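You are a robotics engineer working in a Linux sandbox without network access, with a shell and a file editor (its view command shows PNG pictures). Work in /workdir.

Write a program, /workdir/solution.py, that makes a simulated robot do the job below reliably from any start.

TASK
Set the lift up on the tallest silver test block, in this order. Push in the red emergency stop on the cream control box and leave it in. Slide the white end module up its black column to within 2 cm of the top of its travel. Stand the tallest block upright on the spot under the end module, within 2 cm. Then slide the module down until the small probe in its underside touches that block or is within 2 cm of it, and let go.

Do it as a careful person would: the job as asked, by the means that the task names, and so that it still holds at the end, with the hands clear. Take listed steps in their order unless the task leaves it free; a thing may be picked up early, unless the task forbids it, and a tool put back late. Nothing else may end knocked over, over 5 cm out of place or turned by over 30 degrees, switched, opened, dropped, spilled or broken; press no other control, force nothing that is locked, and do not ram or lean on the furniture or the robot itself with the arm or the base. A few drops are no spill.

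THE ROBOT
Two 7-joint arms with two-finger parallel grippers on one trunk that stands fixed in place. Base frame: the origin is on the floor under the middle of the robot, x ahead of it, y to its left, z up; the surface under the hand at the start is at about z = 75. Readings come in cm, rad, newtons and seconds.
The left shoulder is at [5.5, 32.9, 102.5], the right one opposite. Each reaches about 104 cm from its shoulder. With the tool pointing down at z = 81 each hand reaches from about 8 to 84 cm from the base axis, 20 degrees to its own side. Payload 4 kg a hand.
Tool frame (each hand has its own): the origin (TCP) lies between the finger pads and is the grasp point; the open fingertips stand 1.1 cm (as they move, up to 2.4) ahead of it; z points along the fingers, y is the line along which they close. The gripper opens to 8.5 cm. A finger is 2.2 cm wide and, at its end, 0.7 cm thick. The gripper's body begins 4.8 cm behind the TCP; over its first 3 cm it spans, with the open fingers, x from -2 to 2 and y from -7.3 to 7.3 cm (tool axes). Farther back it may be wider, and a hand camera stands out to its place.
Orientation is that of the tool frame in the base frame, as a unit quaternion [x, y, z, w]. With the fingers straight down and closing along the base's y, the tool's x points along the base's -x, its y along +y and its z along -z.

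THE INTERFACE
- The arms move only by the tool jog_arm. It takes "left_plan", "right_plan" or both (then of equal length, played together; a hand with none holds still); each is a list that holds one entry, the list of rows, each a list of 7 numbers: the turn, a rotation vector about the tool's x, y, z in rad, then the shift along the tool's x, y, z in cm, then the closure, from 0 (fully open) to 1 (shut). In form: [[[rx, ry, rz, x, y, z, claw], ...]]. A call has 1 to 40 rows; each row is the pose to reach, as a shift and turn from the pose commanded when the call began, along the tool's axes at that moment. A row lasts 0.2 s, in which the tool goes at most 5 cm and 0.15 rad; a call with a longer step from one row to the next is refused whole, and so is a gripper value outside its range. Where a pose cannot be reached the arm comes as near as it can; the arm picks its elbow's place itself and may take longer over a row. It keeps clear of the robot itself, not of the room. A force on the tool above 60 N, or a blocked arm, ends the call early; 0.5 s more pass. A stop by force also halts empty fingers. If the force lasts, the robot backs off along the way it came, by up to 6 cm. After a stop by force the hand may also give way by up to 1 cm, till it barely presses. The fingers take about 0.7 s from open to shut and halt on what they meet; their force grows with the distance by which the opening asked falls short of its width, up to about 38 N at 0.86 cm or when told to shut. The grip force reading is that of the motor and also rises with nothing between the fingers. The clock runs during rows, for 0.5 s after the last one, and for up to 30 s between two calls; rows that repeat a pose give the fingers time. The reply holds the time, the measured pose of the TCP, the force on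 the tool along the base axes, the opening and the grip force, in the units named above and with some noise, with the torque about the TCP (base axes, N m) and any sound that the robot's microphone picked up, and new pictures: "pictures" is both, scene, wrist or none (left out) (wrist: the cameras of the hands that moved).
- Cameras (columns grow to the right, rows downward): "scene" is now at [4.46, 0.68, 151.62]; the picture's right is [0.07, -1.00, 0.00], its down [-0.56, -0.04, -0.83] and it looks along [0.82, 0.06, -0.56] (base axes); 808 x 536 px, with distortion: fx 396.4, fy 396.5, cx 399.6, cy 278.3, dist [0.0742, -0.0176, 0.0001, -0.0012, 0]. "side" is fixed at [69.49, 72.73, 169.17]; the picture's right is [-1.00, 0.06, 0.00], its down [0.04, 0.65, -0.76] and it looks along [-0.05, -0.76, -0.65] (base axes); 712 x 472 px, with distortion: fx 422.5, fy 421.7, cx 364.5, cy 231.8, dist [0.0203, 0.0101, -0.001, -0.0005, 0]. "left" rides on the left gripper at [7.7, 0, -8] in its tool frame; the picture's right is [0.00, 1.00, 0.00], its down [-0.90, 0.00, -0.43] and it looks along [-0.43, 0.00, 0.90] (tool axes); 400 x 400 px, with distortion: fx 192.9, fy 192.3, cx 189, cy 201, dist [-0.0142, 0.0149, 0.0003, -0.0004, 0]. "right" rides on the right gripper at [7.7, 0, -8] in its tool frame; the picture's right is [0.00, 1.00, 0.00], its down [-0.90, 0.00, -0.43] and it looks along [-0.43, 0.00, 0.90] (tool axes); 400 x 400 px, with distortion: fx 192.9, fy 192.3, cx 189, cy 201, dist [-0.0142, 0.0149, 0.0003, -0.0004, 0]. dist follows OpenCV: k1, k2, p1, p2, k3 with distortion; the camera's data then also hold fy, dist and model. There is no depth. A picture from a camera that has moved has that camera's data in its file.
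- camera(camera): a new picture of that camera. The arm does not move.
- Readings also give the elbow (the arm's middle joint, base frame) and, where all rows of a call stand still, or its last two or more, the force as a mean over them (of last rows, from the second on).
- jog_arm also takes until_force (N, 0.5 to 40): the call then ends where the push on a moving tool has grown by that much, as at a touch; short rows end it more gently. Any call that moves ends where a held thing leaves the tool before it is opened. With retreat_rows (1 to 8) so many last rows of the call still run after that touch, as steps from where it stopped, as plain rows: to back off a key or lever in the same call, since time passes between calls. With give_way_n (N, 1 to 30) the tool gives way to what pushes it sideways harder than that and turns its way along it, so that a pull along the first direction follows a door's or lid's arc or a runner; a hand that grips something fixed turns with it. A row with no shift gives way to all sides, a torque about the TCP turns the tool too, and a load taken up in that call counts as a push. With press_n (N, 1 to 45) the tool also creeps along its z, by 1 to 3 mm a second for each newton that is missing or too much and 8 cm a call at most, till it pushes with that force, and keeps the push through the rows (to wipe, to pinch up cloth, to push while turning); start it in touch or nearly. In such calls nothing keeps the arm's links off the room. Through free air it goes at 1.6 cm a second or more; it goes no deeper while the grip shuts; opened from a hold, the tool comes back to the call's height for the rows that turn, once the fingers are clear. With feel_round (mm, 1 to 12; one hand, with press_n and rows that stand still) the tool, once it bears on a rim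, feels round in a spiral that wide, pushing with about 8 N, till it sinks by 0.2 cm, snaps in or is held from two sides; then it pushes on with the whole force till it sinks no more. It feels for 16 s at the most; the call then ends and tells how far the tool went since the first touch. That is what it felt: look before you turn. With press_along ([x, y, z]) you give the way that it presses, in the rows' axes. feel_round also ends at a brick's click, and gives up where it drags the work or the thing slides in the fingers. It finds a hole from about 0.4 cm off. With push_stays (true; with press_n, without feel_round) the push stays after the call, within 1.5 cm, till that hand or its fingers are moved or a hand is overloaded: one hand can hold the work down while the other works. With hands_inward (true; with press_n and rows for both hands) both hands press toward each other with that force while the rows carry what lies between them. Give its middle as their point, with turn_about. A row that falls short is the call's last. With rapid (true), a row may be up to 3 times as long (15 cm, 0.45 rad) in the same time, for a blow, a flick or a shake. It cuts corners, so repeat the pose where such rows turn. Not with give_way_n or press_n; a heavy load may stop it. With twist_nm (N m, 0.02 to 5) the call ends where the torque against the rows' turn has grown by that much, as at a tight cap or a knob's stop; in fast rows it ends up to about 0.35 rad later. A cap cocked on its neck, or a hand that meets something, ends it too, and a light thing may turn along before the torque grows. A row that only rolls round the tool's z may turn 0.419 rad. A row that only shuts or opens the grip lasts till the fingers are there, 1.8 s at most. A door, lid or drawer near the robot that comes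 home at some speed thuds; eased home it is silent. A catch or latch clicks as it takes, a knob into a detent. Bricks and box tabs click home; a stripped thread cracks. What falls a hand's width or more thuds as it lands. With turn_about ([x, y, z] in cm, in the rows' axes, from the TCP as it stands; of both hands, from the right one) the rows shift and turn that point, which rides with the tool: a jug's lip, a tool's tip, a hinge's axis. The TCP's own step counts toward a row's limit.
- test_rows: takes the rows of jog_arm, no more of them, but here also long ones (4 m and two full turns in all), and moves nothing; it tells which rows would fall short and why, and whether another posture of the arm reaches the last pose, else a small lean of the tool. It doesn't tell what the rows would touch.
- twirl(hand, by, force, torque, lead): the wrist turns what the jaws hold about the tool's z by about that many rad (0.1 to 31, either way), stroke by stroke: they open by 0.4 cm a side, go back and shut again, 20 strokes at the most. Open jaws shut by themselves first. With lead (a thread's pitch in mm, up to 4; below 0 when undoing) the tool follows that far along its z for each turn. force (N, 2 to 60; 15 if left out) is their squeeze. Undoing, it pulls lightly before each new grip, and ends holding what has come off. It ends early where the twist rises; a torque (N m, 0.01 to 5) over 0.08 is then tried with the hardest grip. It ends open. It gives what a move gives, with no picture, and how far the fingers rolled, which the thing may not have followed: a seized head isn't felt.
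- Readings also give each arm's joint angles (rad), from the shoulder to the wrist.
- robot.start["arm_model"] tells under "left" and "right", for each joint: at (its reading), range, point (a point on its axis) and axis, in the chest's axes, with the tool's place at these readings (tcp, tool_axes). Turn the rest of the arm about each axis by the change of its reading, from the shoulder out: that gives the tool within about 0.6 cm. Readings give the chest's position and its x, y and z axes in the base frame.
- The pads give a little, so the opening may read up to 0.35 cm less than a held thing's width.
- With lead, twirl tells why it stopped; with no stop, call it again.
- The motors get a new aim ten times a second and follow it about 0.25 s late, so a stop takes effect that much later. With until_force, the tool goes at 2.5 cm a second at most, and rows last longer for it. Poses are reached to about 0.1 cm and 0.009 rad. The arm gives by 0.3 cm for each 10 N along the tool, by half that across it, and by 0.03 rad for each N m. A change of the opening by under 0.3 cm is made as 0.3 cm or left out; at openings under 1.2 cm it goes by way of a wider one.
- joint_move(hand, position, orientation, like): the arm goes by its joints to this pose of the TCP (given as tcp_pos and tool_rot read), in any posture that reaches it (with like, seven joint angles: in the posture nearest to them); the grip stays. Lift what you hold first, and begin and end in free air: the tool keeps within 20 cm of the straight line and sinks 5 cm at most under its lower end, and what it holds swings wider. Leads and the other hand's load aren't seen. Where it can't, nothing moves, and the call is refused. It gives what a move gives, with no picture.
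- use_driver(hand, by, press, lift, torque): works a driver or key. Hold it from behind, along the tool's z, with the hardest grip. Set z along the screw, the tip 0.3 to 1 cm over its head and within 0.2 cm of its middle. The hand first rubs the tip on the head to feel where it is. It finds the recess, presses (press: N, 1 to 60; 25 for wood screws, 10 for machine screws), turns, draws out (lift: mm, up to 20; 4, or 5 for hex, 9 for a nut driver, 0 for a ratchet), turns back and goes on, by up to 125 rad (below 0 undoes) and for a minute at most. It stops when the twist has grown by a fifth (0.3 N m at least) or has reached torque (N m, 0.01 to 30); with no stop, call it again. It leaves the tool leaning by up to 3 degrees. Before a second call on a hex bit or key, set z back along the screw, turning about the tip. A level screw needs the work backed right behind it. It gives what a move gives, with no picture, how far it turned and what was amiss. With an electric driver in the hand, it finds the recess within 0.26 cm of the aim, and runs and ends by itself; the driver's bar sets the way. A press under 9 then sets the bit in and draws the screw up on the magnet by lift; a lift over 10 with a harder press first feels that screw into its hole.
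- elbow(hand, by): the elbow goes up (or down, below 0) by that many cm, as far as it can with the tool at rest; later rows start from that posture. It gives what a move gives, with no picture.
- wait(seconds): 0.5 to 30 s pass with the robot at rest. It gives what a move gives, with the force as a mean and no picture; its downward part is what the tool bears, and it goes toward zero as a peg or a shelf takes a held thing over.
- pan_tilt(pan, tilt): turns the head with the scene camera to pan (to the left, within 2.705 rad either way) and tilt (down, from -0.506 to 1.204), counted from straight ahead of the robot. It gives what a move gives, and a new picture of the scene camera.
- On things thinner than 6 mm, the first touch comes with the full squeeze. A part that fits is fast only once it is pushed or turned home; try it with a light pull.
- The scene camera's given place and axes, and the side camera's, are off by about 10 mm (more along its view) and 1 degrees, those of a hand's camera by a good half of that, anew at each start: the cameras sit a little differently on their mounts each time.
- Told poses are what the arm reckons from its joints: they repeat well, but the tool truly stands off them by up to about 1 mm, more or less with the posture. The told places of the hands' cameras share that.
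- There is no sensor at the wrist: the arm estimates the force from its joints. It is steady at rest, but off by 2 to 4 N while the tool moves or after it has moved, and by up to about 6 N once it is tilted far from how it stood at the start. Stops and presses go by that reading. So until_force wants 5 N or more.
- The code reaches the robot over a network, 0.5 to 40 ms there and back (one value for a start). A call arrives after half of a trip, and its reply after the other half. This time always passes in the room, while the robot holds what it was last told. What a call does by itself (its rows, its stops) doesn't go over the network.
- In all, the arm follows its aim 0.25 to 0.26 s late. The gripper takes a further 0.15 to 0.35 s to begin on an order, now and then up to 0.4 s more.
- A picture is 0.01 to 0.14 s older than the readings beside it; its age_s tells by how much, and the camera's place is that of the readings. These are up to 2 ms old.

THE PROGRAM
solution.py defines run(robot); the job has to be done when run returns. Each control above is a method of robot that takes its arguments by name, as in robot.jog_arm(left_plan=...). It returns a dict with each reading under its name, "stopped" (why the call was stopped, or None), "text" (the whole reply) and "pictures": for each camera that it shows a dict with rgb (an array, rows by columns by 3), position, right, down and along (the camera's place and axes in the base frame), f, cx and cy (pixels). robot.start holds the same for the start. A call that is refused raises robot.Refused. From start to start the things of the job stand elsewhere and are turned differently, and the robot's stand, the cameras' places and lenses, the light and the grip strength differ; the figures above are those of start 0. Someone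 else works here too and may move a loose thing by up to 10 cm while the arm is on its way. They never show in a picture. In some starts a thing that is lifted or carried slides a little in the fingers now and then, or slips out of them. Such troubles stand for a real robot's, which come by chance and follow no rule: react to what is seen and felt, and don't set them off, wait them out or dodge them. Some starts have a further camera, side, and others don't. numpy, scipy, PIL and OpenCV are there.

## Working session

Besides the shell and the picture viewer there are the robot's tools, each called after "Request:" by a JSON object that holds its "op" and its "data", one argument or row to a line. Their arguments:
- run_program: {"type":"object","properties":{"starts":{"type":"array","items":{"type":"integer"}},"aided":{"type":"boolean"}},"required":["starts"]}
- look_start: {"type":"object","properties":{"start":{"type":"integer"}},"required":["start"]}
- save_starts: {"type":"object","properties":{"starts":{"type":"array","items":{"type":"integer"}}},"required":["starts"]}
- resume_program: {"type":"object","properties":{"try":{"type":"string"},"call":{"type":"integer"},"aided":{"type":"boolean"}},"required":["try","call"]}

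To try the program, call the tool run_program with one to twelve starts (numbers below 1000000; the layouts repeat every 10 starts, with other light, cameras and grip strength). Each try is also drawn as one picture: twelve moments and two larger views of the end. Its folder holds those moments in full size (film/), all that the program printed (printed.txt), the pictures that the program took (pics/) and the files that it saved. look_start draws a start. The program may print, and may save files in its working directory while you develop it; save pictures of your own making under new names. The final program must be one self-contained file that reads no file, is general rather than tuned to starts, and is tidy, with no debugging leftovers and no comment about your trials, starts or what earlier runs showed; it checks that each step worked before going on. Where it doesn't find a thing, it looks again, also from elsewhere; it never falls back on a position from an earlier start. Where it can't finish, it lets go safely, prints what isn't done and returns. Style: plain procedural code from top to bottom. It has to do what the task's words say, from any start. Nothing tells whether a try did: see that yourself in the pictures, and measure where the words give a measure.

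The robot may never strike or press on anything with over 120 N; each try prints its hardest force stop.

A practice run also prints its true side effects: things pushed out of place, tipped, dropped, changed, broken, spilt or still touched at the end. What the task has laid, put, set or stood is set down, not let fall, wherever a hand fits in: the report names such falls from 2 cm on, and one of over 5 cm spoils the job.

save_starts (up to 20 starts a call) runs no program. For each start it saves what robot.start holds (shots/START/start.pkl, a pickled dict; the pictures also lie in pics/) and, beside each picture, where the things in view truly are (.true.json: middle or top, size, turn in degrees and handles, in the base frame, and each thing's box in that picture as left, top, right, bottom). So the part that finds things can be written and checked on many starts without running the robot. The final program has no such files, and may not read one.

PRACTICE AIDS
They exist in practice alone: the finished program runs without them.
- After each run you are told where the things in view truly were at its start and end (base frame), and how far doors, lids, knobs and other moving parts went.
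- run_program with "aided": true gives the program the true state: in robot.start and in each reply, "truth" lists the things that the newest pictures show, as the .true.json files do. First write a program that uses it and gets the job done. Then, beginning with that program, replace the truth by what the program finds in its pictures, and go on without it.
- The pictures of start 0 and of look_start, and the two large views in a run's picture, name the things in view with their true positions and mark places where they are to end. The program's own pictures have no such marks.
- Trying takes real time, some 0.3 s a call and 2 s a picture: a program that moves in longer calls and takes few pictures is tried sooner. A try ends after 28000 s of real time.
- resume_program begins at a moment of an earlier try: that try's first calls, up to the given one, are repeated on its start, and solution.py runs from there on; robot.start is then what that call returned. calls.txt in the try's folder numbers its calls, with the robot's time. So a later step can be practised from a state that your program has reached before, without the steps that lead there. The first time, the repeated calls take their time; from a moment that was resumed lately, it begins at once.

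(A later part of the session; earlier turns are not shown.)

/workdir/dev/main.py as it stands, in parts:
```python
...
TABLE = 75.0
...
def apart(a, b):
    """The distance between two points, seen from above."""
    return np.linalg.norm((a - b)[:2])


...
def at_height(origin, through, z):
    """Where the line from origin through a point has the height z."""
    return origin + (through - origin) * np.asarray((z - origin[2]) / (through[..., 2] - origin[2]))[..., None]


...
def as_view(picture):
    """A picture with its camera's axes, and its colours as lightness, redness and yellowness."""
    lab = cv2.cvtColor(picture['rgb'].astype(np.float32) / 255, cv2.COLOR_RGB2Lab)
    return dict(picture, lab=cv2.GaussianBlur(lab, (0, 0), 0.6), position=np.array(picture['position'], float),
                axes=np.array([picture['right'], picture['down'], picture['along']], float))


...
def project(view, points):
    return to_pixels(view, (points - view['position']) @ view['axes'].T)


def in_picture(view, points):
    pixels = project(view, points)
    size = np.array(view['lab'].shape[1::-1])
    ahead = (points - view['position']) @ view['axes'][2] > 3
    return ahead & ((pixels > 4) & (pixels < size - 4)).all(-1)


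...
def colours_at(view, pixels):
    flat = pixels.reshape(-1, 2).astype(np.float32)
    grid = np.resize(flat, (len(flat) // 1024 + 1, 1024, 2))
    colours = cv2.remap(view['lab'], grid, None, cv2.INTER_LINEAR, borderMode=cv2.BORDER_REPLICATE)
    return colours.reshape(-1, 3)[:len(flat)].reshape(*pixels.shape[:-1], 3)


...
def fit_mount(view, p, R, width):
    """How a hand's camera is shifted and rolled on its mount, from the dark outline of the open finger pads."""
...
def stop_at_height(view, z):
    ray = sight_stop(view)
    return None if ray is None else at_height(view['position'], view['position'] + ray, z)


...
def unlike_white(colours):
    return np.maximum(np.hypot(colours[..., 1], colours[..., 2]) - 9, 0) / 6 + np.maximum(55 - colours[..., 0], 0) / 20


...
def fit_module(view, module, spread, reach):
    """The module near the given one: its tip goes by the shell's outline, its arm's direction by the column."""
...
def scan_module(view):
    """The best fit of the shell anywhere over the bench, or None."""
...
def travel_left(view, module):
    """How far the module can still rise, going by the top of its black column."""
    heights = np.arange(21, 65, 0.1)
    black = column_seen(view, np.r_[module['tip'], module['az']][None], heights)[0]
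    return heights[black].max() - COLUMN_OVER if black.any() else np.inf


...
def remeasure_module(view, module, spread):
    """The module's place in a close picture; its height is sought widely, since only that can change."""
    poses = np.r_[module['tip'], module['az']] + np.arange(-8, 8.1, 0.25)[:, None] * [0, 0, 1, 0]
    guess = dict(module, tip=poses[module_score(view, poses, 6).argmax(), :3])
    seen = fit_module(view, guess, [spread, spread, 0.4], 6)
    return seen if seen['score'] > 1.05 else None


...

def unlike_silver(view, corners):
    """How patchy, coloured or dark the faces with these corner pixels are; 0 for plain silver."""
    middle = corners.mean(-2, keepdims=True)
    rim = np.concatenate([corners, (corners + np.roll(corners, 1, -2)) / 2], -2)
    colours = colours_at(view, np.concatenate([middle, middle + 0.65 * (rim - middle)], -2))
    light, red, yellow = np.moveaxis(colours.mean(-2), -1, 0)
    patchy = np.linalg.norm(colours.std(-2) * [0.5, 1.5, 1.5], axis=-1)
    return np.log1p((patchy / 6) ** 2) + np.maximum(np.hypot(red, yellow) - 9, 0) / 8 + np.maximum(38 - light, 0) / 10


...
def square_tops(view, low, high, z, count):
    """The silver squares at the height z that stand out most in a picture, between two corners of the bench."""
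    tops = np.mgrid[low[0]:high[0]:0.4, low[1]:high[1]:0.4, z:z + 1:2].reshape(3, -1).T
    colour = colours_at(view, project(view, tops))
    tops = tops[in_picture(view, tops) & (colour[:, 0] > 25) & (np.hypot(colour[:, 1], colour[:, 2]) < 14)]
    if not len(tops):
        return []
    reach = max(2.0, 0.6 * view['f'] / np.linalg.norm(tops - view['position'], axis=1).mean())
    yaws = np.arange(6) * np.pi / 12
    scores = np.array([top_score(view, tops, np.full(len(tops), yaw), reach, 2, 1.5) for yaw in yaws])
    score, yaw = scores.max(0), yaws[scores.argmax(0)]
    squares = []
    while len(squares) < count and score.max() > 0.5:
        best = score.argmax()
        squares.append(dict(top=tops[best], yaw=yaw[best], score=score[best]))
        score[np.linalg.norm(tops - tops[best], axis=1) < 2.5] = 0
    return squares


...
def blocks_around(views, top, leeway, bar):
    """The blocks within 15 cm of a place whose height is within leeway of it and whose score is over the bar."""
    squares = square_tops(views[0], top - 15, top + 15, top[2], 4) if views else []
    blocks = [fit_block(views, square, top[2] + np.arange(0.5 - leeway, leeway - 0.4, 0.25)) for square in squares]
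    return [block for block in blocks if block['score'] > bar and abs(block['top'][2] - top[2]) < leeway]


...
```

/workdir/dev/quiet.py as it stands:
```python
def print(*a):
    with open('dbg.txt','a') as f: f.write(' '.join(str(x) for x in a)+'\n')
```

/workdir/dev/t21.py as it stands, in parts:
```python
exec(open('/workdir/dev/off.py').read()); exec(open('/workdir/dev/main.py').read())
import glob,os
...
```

View /workdir/v/mods.png

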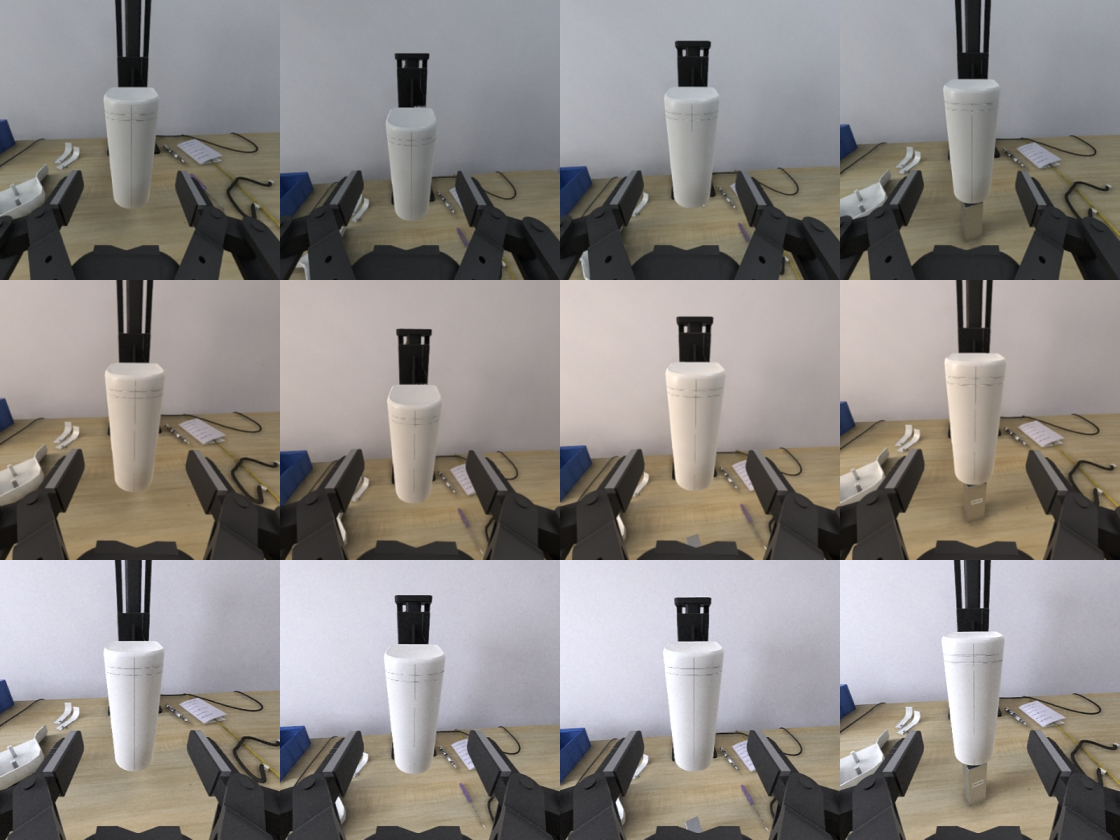

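```bash
cd /workdir; cat > /tmp/t.py <<'E'
import sys,glob,json; sys.path.insert(0,'dev')
from main import *
np.set_printoptions(suppress=True,precision=2,linewidth=160)
def load(f):
    j=json.load(open(f)); j['rgb']=cv2.imread(f[:-5]+'.png')[...,::-1].copy(); return j
DY={0:0,5:0,7:0,1:-5,2:-5,3:-5,9:-5,4:-10,6:-10,8:-10}
rows=[]
for d in sorted(glob.glob('runs/011_*')+glob.glob('runs/012_*')+glob.glob('runs/018_*')+glob.glob('runs/024_*')):
    n=int(d.split('start')[1]); dy=DY[n%10]
    fs=[f for f in sorted(glob.glob(d+'/pics/*right.json')) if 'true' not in f]
    sel=[f for f in fs if abs(json.load(open(f))['along'][2]+0.43)<0.03 and json.load(open(f))['position'][0]>72]
    if not sel: continue
    v=as_view(load(sel[0]))
    pts=np.array([[91.5,-6.2+dy+y,z] for y in (-1.5,1.5) for z in (88,92,96)])
    c=colours_at(v,project(v,pts)).mean(0)
    sc=[f for f in sorted(glob.glob(d+'/pics/*scene.json')) if 'true' not in f][2]
    s=as_view(load(sc)); c2=colours_at(s,project(s,pts*[1,0,1]+[0,-6.2+dy,0])).mean(0)
    rows.append([n,*c,np.hypot(*c[1:]),*c2,np.hypot(*c2[1:])])
rows=np.array(rows); print(len(rows)); print('min',rows.min(0)[1:]); print('max',rows.max(0)[1:]); print('mean',rows.mean(0)[1:]); print('sd',rows.std(0)[1:])
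print(np.sort(rows[:,1]).round(0)); print(np.sort(rows[:,4]).round(0))
print(rows[np.argsort(rows[:,1])[:3]]); print(rows[np.argsort(-rows[:,4])[:3]])
E
python3 /tmp/t.py
```

```text
32
min [53.45 -1.42 -4.37  0.91 52.25 -4.15 -4.09  0.53]
max [84.29  3.19 10.91 10.92 93.65  3.17 11.73 11.88]
mean [67.63  0.75  3.4   4.47 71.28  0.69  2.91  4.45]
sd [7.64 1.14 3.65 2.6  9.54 1.55 3.66 2.23]
[53. 58. 58. 59. 59. 60. 60. 60. 63. 63. 63. 63. 64. 64. 65. 66. 66. 67. 70. 71. 71. 72. 72. 72. 74. 74. 77. 77. 77. 78. 83. 84.]
[ 1.  1.  2.  2.  2.  2.  2.  2.  3.  3.  3.  3.  3.  3.  3.  4.  4.  4.  4.  5.  5.  6.  6.  6.  6.  7.  7.  8.  8.  9. 10. 11.]
[[1061.     53.45   -0.67    2.87    2.95   57.82    0.7     6.71    6.74]
 [  22.     57.73    0.01    2.89    2.89   68.34    0.91    5.66    5.74]
 [  26.     58.31   -0.03    2.52    2.52   65.97    0.12    0.52    0.53]]
[[ 29.    78.07   0.63  10.91  10.92  62.19  -2.23   4.01   4.59]
 [956.    63.37   2.3    9.34   9.62  75.07   2.18   5.61   6.01]
 [106.    64.8    3.19   8.01   8.62  75.59   1.65   4.69   4.98]]
```

```bash
cd /workdir; cat > dev/stress.py <<'E'
import sys,glob,json,re,importlib; sys.path.insert(0,'/workdir/dev')
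import numpy as np, cv2
from multiprocessing import Pool
M=importlib.import_module(sys.argv[1]); globals().update({k:v for k,v in vars(M).items() if not k.startswith('__')})
cv2.setNumThreads(1)
DY={0:0,5:0,7:0,1:-5,2:-5,3:-5,9:-5,4:-10,6:-10,8:-10}
TALL={0:(66.8,-2.1),1:(63.4,-10.6),2:(52.2,5.2),3:(65.6,-12.4),4:(51.2,-14.3),5:(64.1,8.5),6:(64.8,-5),7:(64.2,-5.2),8:(51.2,.8),9:(62.5,-2.4)}
DEG={'none':(1,1,1),'dim':(.82,.82,.82),'warm':(1.03,1,.94),'cool':(.97,1,1.06),'bright':(1.15,1.15,1.15)}
def one(a):
    d,deg=a; n=int(d.split('start')[1]); dy=DY[n%10]; tall=np.array([*TALL[n%10],86.])
    L=open(d+'/dbg.txt').read().split('\n'); mounts={}
    for l in L:
        m=re.search(r'^fit_mount\(<view> \[[-\d.]+, ([-\d.]+).*shift=(\[.*\]) roll=([-\d.]+) score=([\d.]+)',l)
        if m and len(mounts)<2: mounts['left' if float(m[1])>0 else 'right']=(np.array(eval(m[2])),float(m[3]))
    P=[]
    for f in sorted(glob.glob(d+'/pics/*.json')):
        if 'true' in f or '000_' in f: continue
        j=json.load(open(f)); j['cam']=f[:-5].split('_')[-1]; j['file']=f; P.append(j)
    def view(j):
        rgb=np.clip(cv2.imread(j['file'][:-5]+'.png')[...,::-1]*np.array(DEG[deg]),0,255).astype(np.uint8)
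        v=as_view(dict(j,rgb=rgb))
        if j['cam'] in mounts:
            s,r=mounts[j['cam']]; v=dict(v,position=v['position']+s@v['axes'],axes=Rot.from_rotvec([0,0,-r]).as_matrix()@v['axes'])
        return v
    S=[j for j in P if j['cam']=='scene']; out={}
    cap=np.array([70.1,30.3+dy,82])
    r=[stop_at_height(view(j),81.8) for j in [S[0]]+[j for j in P if j['cam']=='left'][:3]]
    out['stop']=sum(x is not None and apart(x,cap)<5 for x in r)
    g=scan_module(view(S[1])); tip=np.array([94.9,-6.4+dy,83.8])
    out['scan']=g['score'] if g and np.linalg.norm(g['tip']-tip)<8 else 0
    H=[j for j in P if j['cam']=='right' and abs(j['along'][2]+.43)<.03 and j['position'][0]>60]
    m=fit_module(view(H[0]),g or dict(tip=tip+[2,1,1],az=-.1),[2.5,2,2],14); sc=[m['score'] if np.linalg.norm(m['tip']-tip)<1 else 0]
    for j,z in zip(H[1:5],(83.8,109.8,109.8,86.8)):
        v=view(j); e=dict(tip=np.r_[tip[:2],z],az=-.1); m=remeasure_module(v,e,.6)
        sc.append(m['score'] if m and np.linalg.norm(m['tip']-e['tip'])<1 else 0)
        if j is H[2] and m: out['left']=travel_left(v,m)
    out['hand']=min(sc)
    sq=[s for j in S[2:4] for s in square_tops(view(j),(32,-62),(103,62),TABLE+9.5,5)]
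    out['head']=max([s['score'] for s in sq if apart(s['top'],tall)<6.5],default=0)
    H=[j for j in P if j['cam']!='scene' and abs(j['along'][2]+.93)<.015 and j['file']>S[3]['file']]
    best=0; false=0
    for a,b in zip(H[::2],H[1::2]):
        if np.linalg.norm((np.array(a['position'])+b['position'])/2-tall)<40:
            for k in blocks_around([view(a),view(b)],tall-[0,0,1.5],5.5,0):
                if np.linalg.norm(k['top']-tall)<1.2: best=max(best,k['score'])
    out['pair']=best
    H=[j for j in P if j['cam']=='right' and abs(j['along'][2]+.825)<.015 and j['file']>S[3]['file']]
    out['resight']=min(max([k['score'] for k in blocks_around([view(j)],tall,1.5,0) if np.linalg.norm(k['top']-tall)<1.2],default=0) for j in H[:2])
    return n,deg,out
if __name__=='__main__':
    runs=sorted(glob.glob('/workdir/runs/011_start2[1-79]')+glob.glob('/workdir/runs/012_*')+glob.glob('/workdir/runs/024_*'))
    with Pool() as p: R=p.map(one,[(d,g) for g in DEG for d in runs])
    for deg in DEG:
        print(deg)
        for k in ('stop','scan','hand','left','head','pair','resight'):
            v=sorted((round(float(o.get(k,9)),2),n) for n,g,o in R if g==deg)
            print('  ',k,v[-2:] if k=='left' else v[:4])
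E
nproc; time OMP_NUM_THREADS=1 OPENBLAS_NUM_THREADS=1 python3 dev/stress.py main
```

```text
2
none
   stop [(4.0, 21), (4.0, 22), (4.0, 23), (4.0, 24)]
   scan [(1.88, 512), (1.89, 327), (1.92, 28), (1.97, 25)]
   hand [(0.0, 23), (0.0, 26), (0.0, 27), (0.0, 28)]
   left [(0.4, 512), (0.4, 1179)]
   head [(2.97, 28), (3.06, 217), (3.07, 327), (3.09, 956)]
   pair [(0.0, 22), (0.0, 24), (0.0, 28), (0.0, 29)]
   resight [(0.0, 23), (1.52, 24), (1.64, 624), (1.84, 25)]
dim
   stop [(4.0, 21), (4.0, 22), (4.0, 23), (4.0, 24)]
   scan [(1.54, 512), (1.57, 327), (1.58, 28), (1.64, 217)]
   hand [(0.0, 23), (0.0, 26), (0.0, 27), (0.0, 28)]
   left [(9.0, 28), (9.0, 1061)]
   head [(2.29, 28), (2.69, 217), (2.87, 327), (2.87, 956)]
   pair [(0.0, 22), (0.0, 24), (0.0, 28), (0.0, 29)]
   resight [(0.0, 23), (1.41, 25), (1.51, 24), (1.61, 624)]
warm
   stop [(4.0, 21), (4.0, 22), (4.0, 23), (4.0, 24)]
   scan [(0.0, 32), (0.0, 39), (0.0, 437), (1.68, 956)]
   hand [(0.0, 23), (0.0, 26), (0.0, 27), (0.0, 28)]
   left [(9.0, 32), (9.0, 956)]
   head [(2.89, 28), (2.94, 327), (2.98, 956), (3.0, 217)]
   pair [(0.0, 22), (0.0, 24), (0.0, 28), (0.0, 29)]
   resight [(1.4, 24), (1.54, 624), (1.77, 27), (1.81, 25)]
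cool
   stop [(4.0, 21), (4.0, 22), (4.0, 23), (4.0, 24)]
   scan [(1.62, 28), (1.81, 23), (1.83, 21), (1.89, 512)]
   hand [(0.0, 23), (0.0, 26), (0.0, 27), (0.0, 28)]
   left [(0.4, 512), (0.4, 1179)]
   head [(2.98, 23), (3.03, 28), (3.17, 217), (3.21, 327)]
   pair [(0.0, 22), (0.0, 24), (0.0, 28), (0.0, 29)]
   resight [(0.0, 21), (1.03, 24), (1.17, 624), (1.49, 27)]
bright
   stop [(4.0, 21), (4.0, 22), (4.0, 23), (4.0, 24)]
   scan [(2.02, 32), (2.05, 327), (2.06, 512), (2.07, 25)]
   hand [(0.0, 23), (0.0, 26), (0.0, 27), (0.0, 28)]
   left [(0.4, 512), (0.4, 1179)]
   head [(3.14, 28), (3.2, 327), (3.24, 217), (3.25, 956)]
   pair [(0.0, 22), (0.0, 24), (0.0, 28), (0.0, 29)]
   resight [(1.56, 24), (1.74, 624), (1.95, 25), (1.95, 28)]
real	1m41.371s
user	3m14.944s
sys	0m3.451s
```

```bash
cd /workdir; python3 - <<'E'
s=open('dev/stress.py').read()
a=s.index("    L=open(d+'/dbg.txt')"); b=s.index("    P=[]")
s=s[:a]+'''    mounts={}
    for h,y in (('left',33.58),('right',-33.56)):
        f=d+'/pics/000_%s.json'%h; j=json.load(open(f)); j['rgb']=cv2.imread(f[:-5]+'.png')[...,::-1].copy()
        m=fit_mount(as_view(j),np.array([37.36,y,112.92]),np.diag([-1.,1,-1]),8.52); mounts[h]=(m['shift'],m['roll'])
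'''+s[b:]
s=s.replace("abs(j['along'][2]+.93)<.015 and","j['along'][2]<-.915 and")
s=s.replace("""sorted(glob.glob('/workdir/runs/011_start2[1-79]')+glob.glob('/workdir/runs/012_*')+glob.glob('/workdir/runs/024_*'))""","""sorted(glob.glob('/workdir/runs/018_*')+glob.glob('/workdir/runs/012_start3*')+glob.glob('/workdir/runs/024_*')+glob.glob('/workdir/runs/011_start29'))""")
s=s.replace("v[:4])","v[:5])")
open('dev/stress.py','w').write(s)
E
time OMP_NUM_THREADS=1 OPENBLAS_NUM_THREADS=1 python3 dev/stress.py main | grep -v "stop \[(4"
```

```text
none
   scan [(1.88, 512), (1.89, 327), (1.93, 109), (1.97, 108), (1.97, 956)]
   hand [(0.0, 32), (0.0, 39), (0.0, 738), (1.15, 101), (1.25, 103)]
   left [(0.4, 512), (0.4, 1179)]
   head [(3.06, 217), (3.07, 327), (3.09, 956), (3.14, 104), (3.17, 101)]
   pair [(1.76, 103), (1.82, 101), (1.82, 437), (1.86, 217), (1.88, 105)]
   resight [(1.64, 624), (1.7, 104), (1.75, 103), (1.75, 108), (1.85, 101)]
dim
   scan [(1.54, 512), (1.57, 327), (1.6, 109), (1.64, 217), (1.66, 1061)]
   hand [(0.0, 32), (0.0, 39), (0.0, 100), (0.0, 101), (0.0, 103)]
   left [(9.0, 103), (9.0, 1061)]
   head [(2.69, 217), (2.87, 327), (2.87, 956), (2.93, 101), (2.93, 104)]
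   pair [(1.58, 101), (1.61, 103), (1.63, 217), (1.66, 437), (1.72, 105)]
   resight [(1.59, 101), (1.61, 103), (1.61, 108), (1.61, 624), (1.62, 217)]
warm
   scan [(0.0, 32), (0.0, 39), (0.0, 101), (0.0, 437), (1.65, 109)]
   hand [(0.0, 29), (0.0, 32), (0.0, 39), (0.0, 101), (0.0, 103)]
   left [(9.0, 32), (9.0, 956)]
   head [(2.94, 327), (2.98, 956), (3.0, 217), (3.07, 101), (3.09, 104)]
   pair [(1.69, 105), (1.73, 103), (1.79, 101), (1.79, 437), (1.83, 217)]
   resight [(1.54, 624), (1.62, 104), (1.7, 103), (1.71, 108), (1.82, 101)]
cool
   scan [(0.0, 107), (1.89, 512), (1.91, 327), (1.93, 109), (1.98, 108)]
   hand [(0.0, 32), (0.0, 39), (0.0, 738), (1.16, 101), (1.18, 217)]
   left [(0.4, 512), (0.4, 1179)]
   head [(0.0, 107), (3.17, 217), (3.19, 104), (3.21, 327), (3.23, 956)]
   pair [(1.64, 217), (1.74, 107), (1.75, 624), (1.77, 104), (1.79, 103)]
   resight [(1.17, 624), (1.37, 104), (1.72, 217), (1.75, 107), (1.77, 103)]
bright
   scan [(2.02, 32), (2.05, 109), (2.05, 327), (2.06, 512), (2.07, 108)]
   hand [(0.0, 32), (0.0, 39), (0.0, 738), (1.22, 843), (1.34, 1179)]
   left [(0.4, 217), (0.4, 1179)]
   head [(3.2, 327), (3.24, 217), (3.25, 956), (3.28, 104), (3.33, 101)]
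   pair [(1.86, 103), (1.92, 101), (1.92, 437), (1.96, 217), (1.97, 624)]
   resight [(1.55, 104), (1.74, 624), (1.84, 103), (1.86, 108), (1.95, 101)]
real	2m3.525s
user	3m47.950s
sys	0m4.456s
```

```bash
cd /workdir; python3 - <<'E'
s=open('dev/main.py').read()
old="    return np.maximum(np.hypot(colours[..., 1], colours[..., 2]) - 9, 0) / 6 + np.maximum(55 - colours[..., 0], 0) / 20\n"
new="""    light, red, yellow = np.moveaxis(colours, -1, 0)
    return np.maximum(np.hypot(red, yellow) - 15, 0) / 6 + np.maximum(40 - light, 0) / 15
"""
assert old in s; open('dev/cand.py','w').write(s.replace(old,new))
s=open('dev/stress.py').read()
s=s.replace("""    H=[j for j in P if j['cam']=='right' and abs(j['along'][2]+.43)<.03 and j['position'][0]>60]
""","""    H=[j for j in P if j['cam']=='right' and abs(j['along'][2]+.43)<.03 and j['position'][0]>60]
    H=H[:1]+H[-4:]
    if g:
        v=view(S[1]); lab=v['lab'].copy()
        x0,y0=project(v,g['tip']+[0,7,24]).astype(int); x1,y1=project(v,g['tip']+[0,-7,-2]).astype(int)
        lab[y0:y1,x0:x1]=np.linspace(lab[y0:y1,x0],lab[y0:y1,x1],x1-x0).transpose(1,0,2)
        f=scan_module(dict(v,lab=lab)); out['false']=-(f['score'] if f else 0)
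""")
s=s.replace("out['hand']=min(sc)","out['hand']=min(sc); out['sc']=sc")
s=s.replace("('stop','scan',","('stop','scan','false',")
s=s.replace("    for deg in DEG:\n","    print([(n,np.round(o['sc'],2).tolist()) for n,g,o in R if g=='none' and o['hand']<1.3])\n    for deg in DEG:\n")
s=s.replace("    sq=[s for j","    if len(sys.argv)>2: return n,deg,out\n    sq=[s for j")
open('dev/stress.py','w').write(s)
E
time OMP_NUM_THREADS=1 OPENBLAS_NUM_THREADS=1 python3 dev/stress.py cand m | grep -v "stop \[(4\|\[(9.0"
```

```text
[(32, [1.72, 1.72, 0.0, 1.4, 1.54]), (39, [1.77, 1.77, 0.0, 1.62, 1.64]), (738, [1.75, 1.74, 0.0, 1.63, 1.66])]
none
   scan [(1.95, 327), (1.97, 512), (1.98, 108), (1.99, 956), (2.0, 109)]
   false [(0.0, 29), (0.0, 32), (0.0, 39), (0.0, 100), (0.0, 101)]
   hand [(0.0, 32), (0.0, 39), (0.0, 738), (1.36, 103), (1.37, 101)]
dim
   scan [(1.82, 327), (1.82, 512), (1.84, 108), (1.85, 109), (1.85, 956)]
   false [(0.0, 29), (0.0, 32), (0.0, 39), (0.0, 100), (0.0, 101)]
   hand [(0.0, 32), (0.0, 39), (0.0, 738), (1.16, 101), (1.22, 103)]
warm
   scan [(1.95, 327), (1.96, 108), (1.96, 512), (1.98, 956), (1.99, 109)]
   false [(0.0, 29), (0.0, 32), (0.0, 39), (0.0, 100), (0.0, 101)]
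   hand [(0.0, 32), (0.0, 39), (0.0, 738), (1.35, 29), (1.35, 101)]
cool
   scan [(1.97, 327), (1.99, 512), (2.0, 108), (2.0, 956), (2.01, 109)]
   false [(0.0, 29), (0.0, 32), (0.0, 39), (0.0, 100), (0.0, 101)]
   hand [(0.0, 32), (0.0, 39), (0.0, 738), (1.37, 103), (1.38, 101)]
bright
   scan [(2.05, 327), (2.07, 108), (2.07, 512), (2.08, 109), (2.09, 956)]
   false [(0.0, 29), (0.0, 32), (0.0, 39), (0.0, 100), (0.0, 101)]
   hand [(0.0, 32), (0.0, 39), (0.0, 738), (1.22, 843), (1.34, 1179)]
real	1m46.925s
user	3m27.206s
sys	0m1.860s
```

```bash
cd /workdir; cat > /tmp/t.py <<'E'
import sys,glob,json; sys.path.insert(0,'dev')
from main import *
np.set_printoptions(suppress=True,precision=1,linewidth=160)
def load(f):
    j=json.load(open(f)); j['rgb']=cv2.imread(f[:-5]+'.png')[...,::-1].copy(); return j
DY={0:0,5:0,7:0,1:-5,2:-5,3:-5,9:-5,4:-10,6:-10,8:-10}
TALL={0:(66.8,-2.1),1:(63.4,-10.6),2:(52.2,5.2),3:(65.6,-12.4),4:(51.2,-14.3),5:(64.1,8.5),6:(64.8,-5),7:(64.2,-5.2),8:(51.2,.8),9:(62.5,-2.4)}
A={'head':[],'pair':[],'near':[],'table':[]}
for d in sorted(glob.glob('runs/011_*')+glob.glob('runs/012_*')+glob.glob('runs/018_*')+glob.glob('runs/024_*')):
    n=int(d.split('start')[1]); tall=np.array([*TALL[n%10],86.])
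    fs=[f for f in sorted(glob.glob(d+'/pics/*.json')) if 'true' not in f and '000_' not in f]
    S=[f for f in fs if 'scene' in f]
    if len(S)<4: continue
    v=as_view(load(S[2])); sq=square_tops(v,tall-7,tall+7,84.5,1)
    if sq: A['head'].append(colours_at(v,project(v,sq[0]['top'][None]))[0])
    k=0
    for f in fs:
        if f>S[3] and 'scene' not in f:
            j=json.load(open(f))
            if np.linalg.norm(j['position']-tall)<40:
                key='pair' if j['along'][2]<-.915 else 'near' if abs(j['along'][2]+.825)<.02 and k<2 else None
                if key:
                    k+=key=='near'; v=as_view(load(f))
                    if in_picture(v,tall[None])[0]:
                        A[key].append(colours_at(v,project(v,tall[None]))[0]); A['table'].append(np.median(v['lab'][100:250].reshape(-1,3),0))
for k,r in A.items():
    r=np.array(r); print(k,len(r),'min',r.min(0),'p5',np.percentile(r,5,0),'mean',r.mean(0),'p95',np.percentile(r,95,0),'max',r.max(0))
E
python3 /tmp/t.py
```

```text
head 32 min [42.4 -1.5 -9.9] p5 [43.9 -0.8 -6.5] mean [54.3  1.  -2.9] p95 [65.   3.   0.6] max [65.8  3.2  2.5]
pair 66 min [44.3 -1.8 -9.1] p5 [45.2 -1.  -6.3] mean [63.2  0.9 -1.6] p95 [91.6  2.7  3.2] max [99.8  3.9 12.5]
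near 64 min [42.6 -1.  -8.6] p5 [45.  -0.8 -6.6] mean [59.8  1.  -2.5] p95 [84.2  3.   2.2] max [95.5  3.3  3. ]
table 130 min [53.3 -2.  10.2] p5 [54.9 -1.7 13. ] mean [64.   0.8 17.4] p95 [74.7  2.8 23.3] max [81.6  5.2 25. ]
```

```bash
cd /workdir; python3 - <<'E'
s=open('dev/cand.py').read()
old='''    light, red, yellow = np.moveaxis(colours.mean(-2), -1, 0)
    patchy = np.linalg.norm(colours.std(-2) * [0.5, 1.5, 1.5], axis=-1)
    return np.log1p((patchy / 6) ** 2) + np.maximum(np.hypot(red, yellow) - 9, 0) / 8 + np.maximum(38 - light, 0) / 10
'''
new='''    mean, patchy = colours.mean(-2), np.linalg.norm(colours.std(-2) * [0.5, 1.5, 1.5], axis=-1)
    return np.log1p((patchy / 6) ** 2) + np.maximum(tint(mean) - 11, 0) / 8 + np.maximum(33 - mean[..., 0], 0) / 10
'''
assert old in s; s=s.replace(old,new)
old='''def unlike_silver(view, corners):'''
new='''def tint(colours):
    """How far these colours are from the slightly bluish grey of silver."""
    return np.hypot(colours[..., 1], colours[..., 2] + 2)


def unlike_silver(view, corners):'''
s=s.replace(old,new)
old="(np.hypot(colour[:, 1], colour[:, 2]) < 14)]"
assert old in s; s=s.replace(old,"(tint(colour) < 16)]")
open('dev/cand.py','w').write(s)
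s=open('dev/stress.py').read()
a=s.index("    best=0; false=0"); b=s.index("    out['pair']=best")
s=s[:a]+'''    true=[tall,np.array([63,51.5+dy,84]),np.array([55,50+dy,82.5])]; best=[0,0,0]; false=0
    for a,b in zip(H[::2],H[1::2]):
        va,vb=view(a),view(b); eye=(va['position']+vb['position'])/2
        place=at_height(eye,eye+Rot.from_rotvec(va['axes'][0]*np.radians(13.5)).apply(va['axes'][2]),84.5)
        for k in blocks_around([va,vb],place,5.5,0):
            e=[np.linalg.norm(k['top']-t) for t in true]
            if min(e)<1.2: best[np.argmin(e)]=max(best[np.argmin(e)],k['score'])
            else: false=max(false,k['score'])
    out['fpair']=-false; out['others']=min(best[1:]); best=best[0]
    out['fhead']=-sum(s['score']>2.7 and min(apart(s['top'],t) for t in true)>6.5 for s in sq)
'''+s[b:]
s=s.replace("'head','pair',","'head','fhead','pair','others','fpair',").replace("H=H[:1]+H[-4:]","H=H if len(H)==5 else H[:2]")
s=s.replace("    if g:\n","    if 0:\n").replace("v[:5])","v[:4])")
open('dev/stress.py','w').write(s)
E
for m in main cand; do echo == $m; OMP_NUM_THREADS=1 OPENBLAS_NUM_THREADS=1 python3 dev/stress.py $m | grep -v "stop \[(4\|\[(9.0\|left\|^\[" | tr -d ',' | paste -sd' ' | sed 's/ \(dim\|warm\|cool\|bright\)/\n\1/g; s/  */ /g'; done
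```

```text
== main

== cand
multiprocessing.pool.RemoteTraceback: 
"""
Traceback (most recent call last):
  File "/workdir/dev/stress.py", line 42, in one
    if j is H[2] and m: out['left']=travel_left(v,m)
            ~^^^
IndexError: list index out of range
"""

The above exception was the direct cause of the following exception:

Traceback (most recent call last):
  File "/workdir/dev/stress.py", line 64, in <module>
    with Pool() as p: R=p.map(one,[(d,g) for g in DEG for d in runs])
                        ~~~~~^^^^^^^^^^^^^^^^^^^^^^^^^^^^^^^^^^^^^^^^
IndexError: list index out of range
multiprocessing.pool.RemoteTraceback: 
"""
Traceback (most recent call last):
  File "/workdir/dev/stress.py", line 42, in one
    if j is H[2] and m: out['left']=travel_left(v,m)
            ~^^^
IndexError: list index out of range
"""

The above exception was the direct cause of the following exception:

Traceback (most recent call last):
  File "/workdir/dev/stress.py", line 64, in <module>
    with Pool() as p: R=p.map(one,[(d,g) for g in DEG for d in runs])
                        ~~~~~^^^^^^^^^^^^^^^^^^^^^^^^^^^^^^^^^^^^^^^^
IndexError: list index out of range
```

```bash
cd /workdir && cat dev/stress.py && diff dev/main.py dev/cand.py; cat dev/mk2.sh
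```

```text
import sys,glob,json,re,importlib; sys.path.insert(0,'/workdir/dev')
import numpy as np, cv2
from multiprocessing import Pool
M=importlib.import_module(sys.argv[1]); globals().update({k:v for k,v in vars(M).items() if not k.startswith('__')})
cv2.setNumThreads(1)
DY={0:0,5:0,7:0,1:-5,2:-5,3:-5,9:-5,4:-10,6:-10,8:-10}
TALL={0:(66.8,-2.1),1:(63.4,-10.6),2:(52.2,5.2),3:(65.6,-12.4),4:(51.2,-14.3),5:(64.1,8.5),6:(64.8,-5),7:(64.2,-5.2),8:(51.2,.8),9:(62.5,-2.4)}
DEG={'none':(1,1,1),'dim':(.82,.82,.82),'warm':(1.03,1,.94),'cool':(.97,1,1.06),'bright':(1.15,1.15,1.15)}
def one(a):
    d,deg=a; n=int(d.split('start')[1]); dy=DY[n%10]; tall=np.array([*TALL[n%10],86.])
    mounts={}
    for h,y in (('left',33.58),('right',-33.56)):
        f=d+'/pics/000_%s.json'%h; j=json.load(open(f)); j['rgb']=cv2.imread(f[:-5]+'.png')[...,::-1].copy()
        m=fit_mount(as_view(j),np.array([37.36,y,112.92]),np.diag([-1.,1,-1]),8.52); mounts[h]=(m['shift'],m['roll'])
    P=[]
    for f in sorted(glob.glob(d+'/pics/*.json')):
        if 'true' in f or '000_' in f: continue
        j=json.load(open(f)); j['cam']=f[:-5].split('_')[-1]; j['file']=f; P.append(j)
    def view(j):
        rgb=np.clip(cv2.imread(j['file'][:-5]+'.png')[...,::-1]*np.array(DEG[deg]),0,255).astype(np.uint8)
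        v=as_view(dict(j,rgb=rgb))
        if j['cam'] in mounts:
            s,r=mounts[j['cam']]; v=dict(v,position=v['position']+s@v['axes'],axes=Rot.from_rotvec([0,0,-r]).as_matrix()@v['axes'])
        return v
    S=[j for j in P if j['cam']=='scene']; out={}
    cap=np.array([70.1,30.3+dy,82])
    r=[stop_at_height(view(j),81.8) for j in [S[0]]+[j for j in P if j['cam']=='left'][:3]]
    out['stop']=sum(x is not None and apart(x,cap)<5 for x in r)
    g=scan_module(view(S[1])); tip=np.array([94.9,-6.4+dy,83.8])
    out['scan']=g['score'] if g and np.linalg.norm(g['tip']-tip)<8 else 0
    H=[j for j in P if j['cam']=='right' and abs(j['along'][2]+.43)<.03 and j['position'][0]>60]
    H=H if len(H)==5 else H[:2]
    if 0:
        v=view(S[1]); lab=v['lab'].copy()
        x0,y0=project(v,g['tip']+[0,7,24]).astype(int); x1,y1=project(v,g['tip']+[0,-7,-2]).astype(int)
        lab[y0:y1,x0:x1]=np.linspace(lab[y0:y1,x0],lab[y0:y1,x1],x1-x0).transpose(1,0,2)
        f=scan_module(dict(v,lab=lab)); out['false']=-(f['score'] if f else 0)
    m=fit_module(view(H[0]),g or dict(tip=tip+[2,1,1],az=-.1),[2.5,2,2],14); sc=[m['score'] if np.linalg.norm(m['tip']-tip)<1 else 0]
    for j,z in zip(H[1:5],(83.8,109.8,109.8,86.8)):
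        v=view(j); e=dict(tip=np.r_[tip[:2],z],az=-.1); m=remeasure_module(v,e,.6)
        sc.append(m['score'] if m and np.linalg.norm(m['tip']-e['tip'])<1 else 0)
        if j is H[2] and m: out['left']=travel_left(v,m)
    out['hand']=min(sc); out['sc']=sc
    if len(sys.argv)>2: return n,deg,out
    sq=[s for j in S[2:4] for s in square_tops(view(j),(32,-62),(103,62),TABLE+9.5,5)]
    out['head']=max([s['score'] for s in sq if apart(s['top'],tall)<6.5],default=0)
    H=[j for j in P if j['cam']!='scene' and j['along'][2]<-.915 and j['file']>S[3]['file']]
    true=[tall,np.array([63,51.5+dy,84]),np.array([55,50+dy,82.5])]; best=[0,0,0]; false=0
    for a,b in zip(H[::2],H[1::2]):
        va,vb=view(a),view(b); eye=(va['position']+vb['position'])/2
        place=at_height(eye,eye+Rot.from_rotvec(va['axes'][0]*np.radians(13.5)).apply(va['axes'][2]),84.5)
        for k in blocks_around([va,vb],place,5.5,0):
            e=[np.linalg.norm(k['top']-t) for t in true]
            if min(e)<1.2: best[np.argmin(e)]=max(best[np.argmin(e)],k['score'])
            else: false=max(false,k['score'])
    out['fpair']=-false; out['others']=min(best[1:]); best=best[0]
    out['fhead']=-sum(s['score']>2.7 and min(apart(s['top'],t) for t in true)>6.5 for s in sq)
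    out['pair']=best
    H=[j for j in P if j['cam']=='right' and abs(j['along'][2]+.825)<.015 and j['file']>S[3]['file']]
    out['resight']=min(max([k['score'] for k in blocks_around([view(j)],tall,1.5,0) if np.linalg.norm(k['top']-tall)<1.2],default=0) for j in H[:2])
    return n,deg,out
if __name__=='__main__':
    runs=sorted(glob.glob('/workdir/runs/018_*')+glob.glob('/workdir/runs/012_start3*')+glob.glob('/workdir/runs/024_*')+glob.glob('/workdir/runs/011_start29'))
    with Pool() as p: R=p.map(one,[(d,g) for g in DEG for d in runs])
    print([(n,np.round(o['sc'],2).tolist()) for n,g,o in R if g=='none' and o['hand']<1.3])
    for deg in DEG:
        print(deg)
        for k in ('stop','scan','false','hand','left','head','fhead','pair','others','fpair','resight'):
            v=sorted((round(float(o.get(k,9)),2),n) for n,g,o in R if g==deg)
            print('  ',k,v[-2:] if k=='left' else v[:4])
414c414,415
<     return np.maximum(np.hypot(colours[..., 1], colours[..., 2]) - 9, 0) / 6 + np.maximum(55 - colours[..., 0], 0) / 20
---
>     light, red, yellow = np.moveaxis(colours, -1, 0)
>     return np.maximum(np.hypot(red, yellow) - 15, 0) / 6 + np.maximum(40 - light, 0) / 15
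592a594,598
> def tint(colours):
>     """How far these colours are from the slightly bluish grey of silver."""
>     return np.hypot(colours[..., 1], colours[..., 2] + 2)
> 
> 
598,600c604,605
<     light, red, yellow = np.moveaxis(colours.mean(-2), -1, 0)
<     patchy = np.linalg.norm(colours.std(-2) * [0.5, 1.5, 1.5], axis=-1)
<     return np.log1p((patchy / 6) ** 2) + np.maximum(np.hypot(red, yellow) - 9, 0) / 8 + np.maximum(38 - light, 0) / 10
---
>     mean, patchy = colours.mean(-2), np.linalg.norm(colours.std(-2) * [0.5, 1.5, 1.5], axis=-1)
>     return np.log1p((patchy / 6) ** 2) + np.maximum(tint(mean) - 11, 0) / 8 + np.maximum(33 - mean[..., 0], 0) / 10
623c628
<     tops = tops[in_picture(view, tops) & (colour[:, 0] > 25) & (np.hypot(colour[:, 1], colour[:, 2]) < 14)]
---
>     tops = tops[in_picture(view, tops) & (colour[:, 0] > 25) & (tint(colour) < 16)]
#!/bin/sh
cd /workdir; cat dev/main.py "$@" > solution.py; python3 -m py_compile solution.py && rm -rf __pycache__
```

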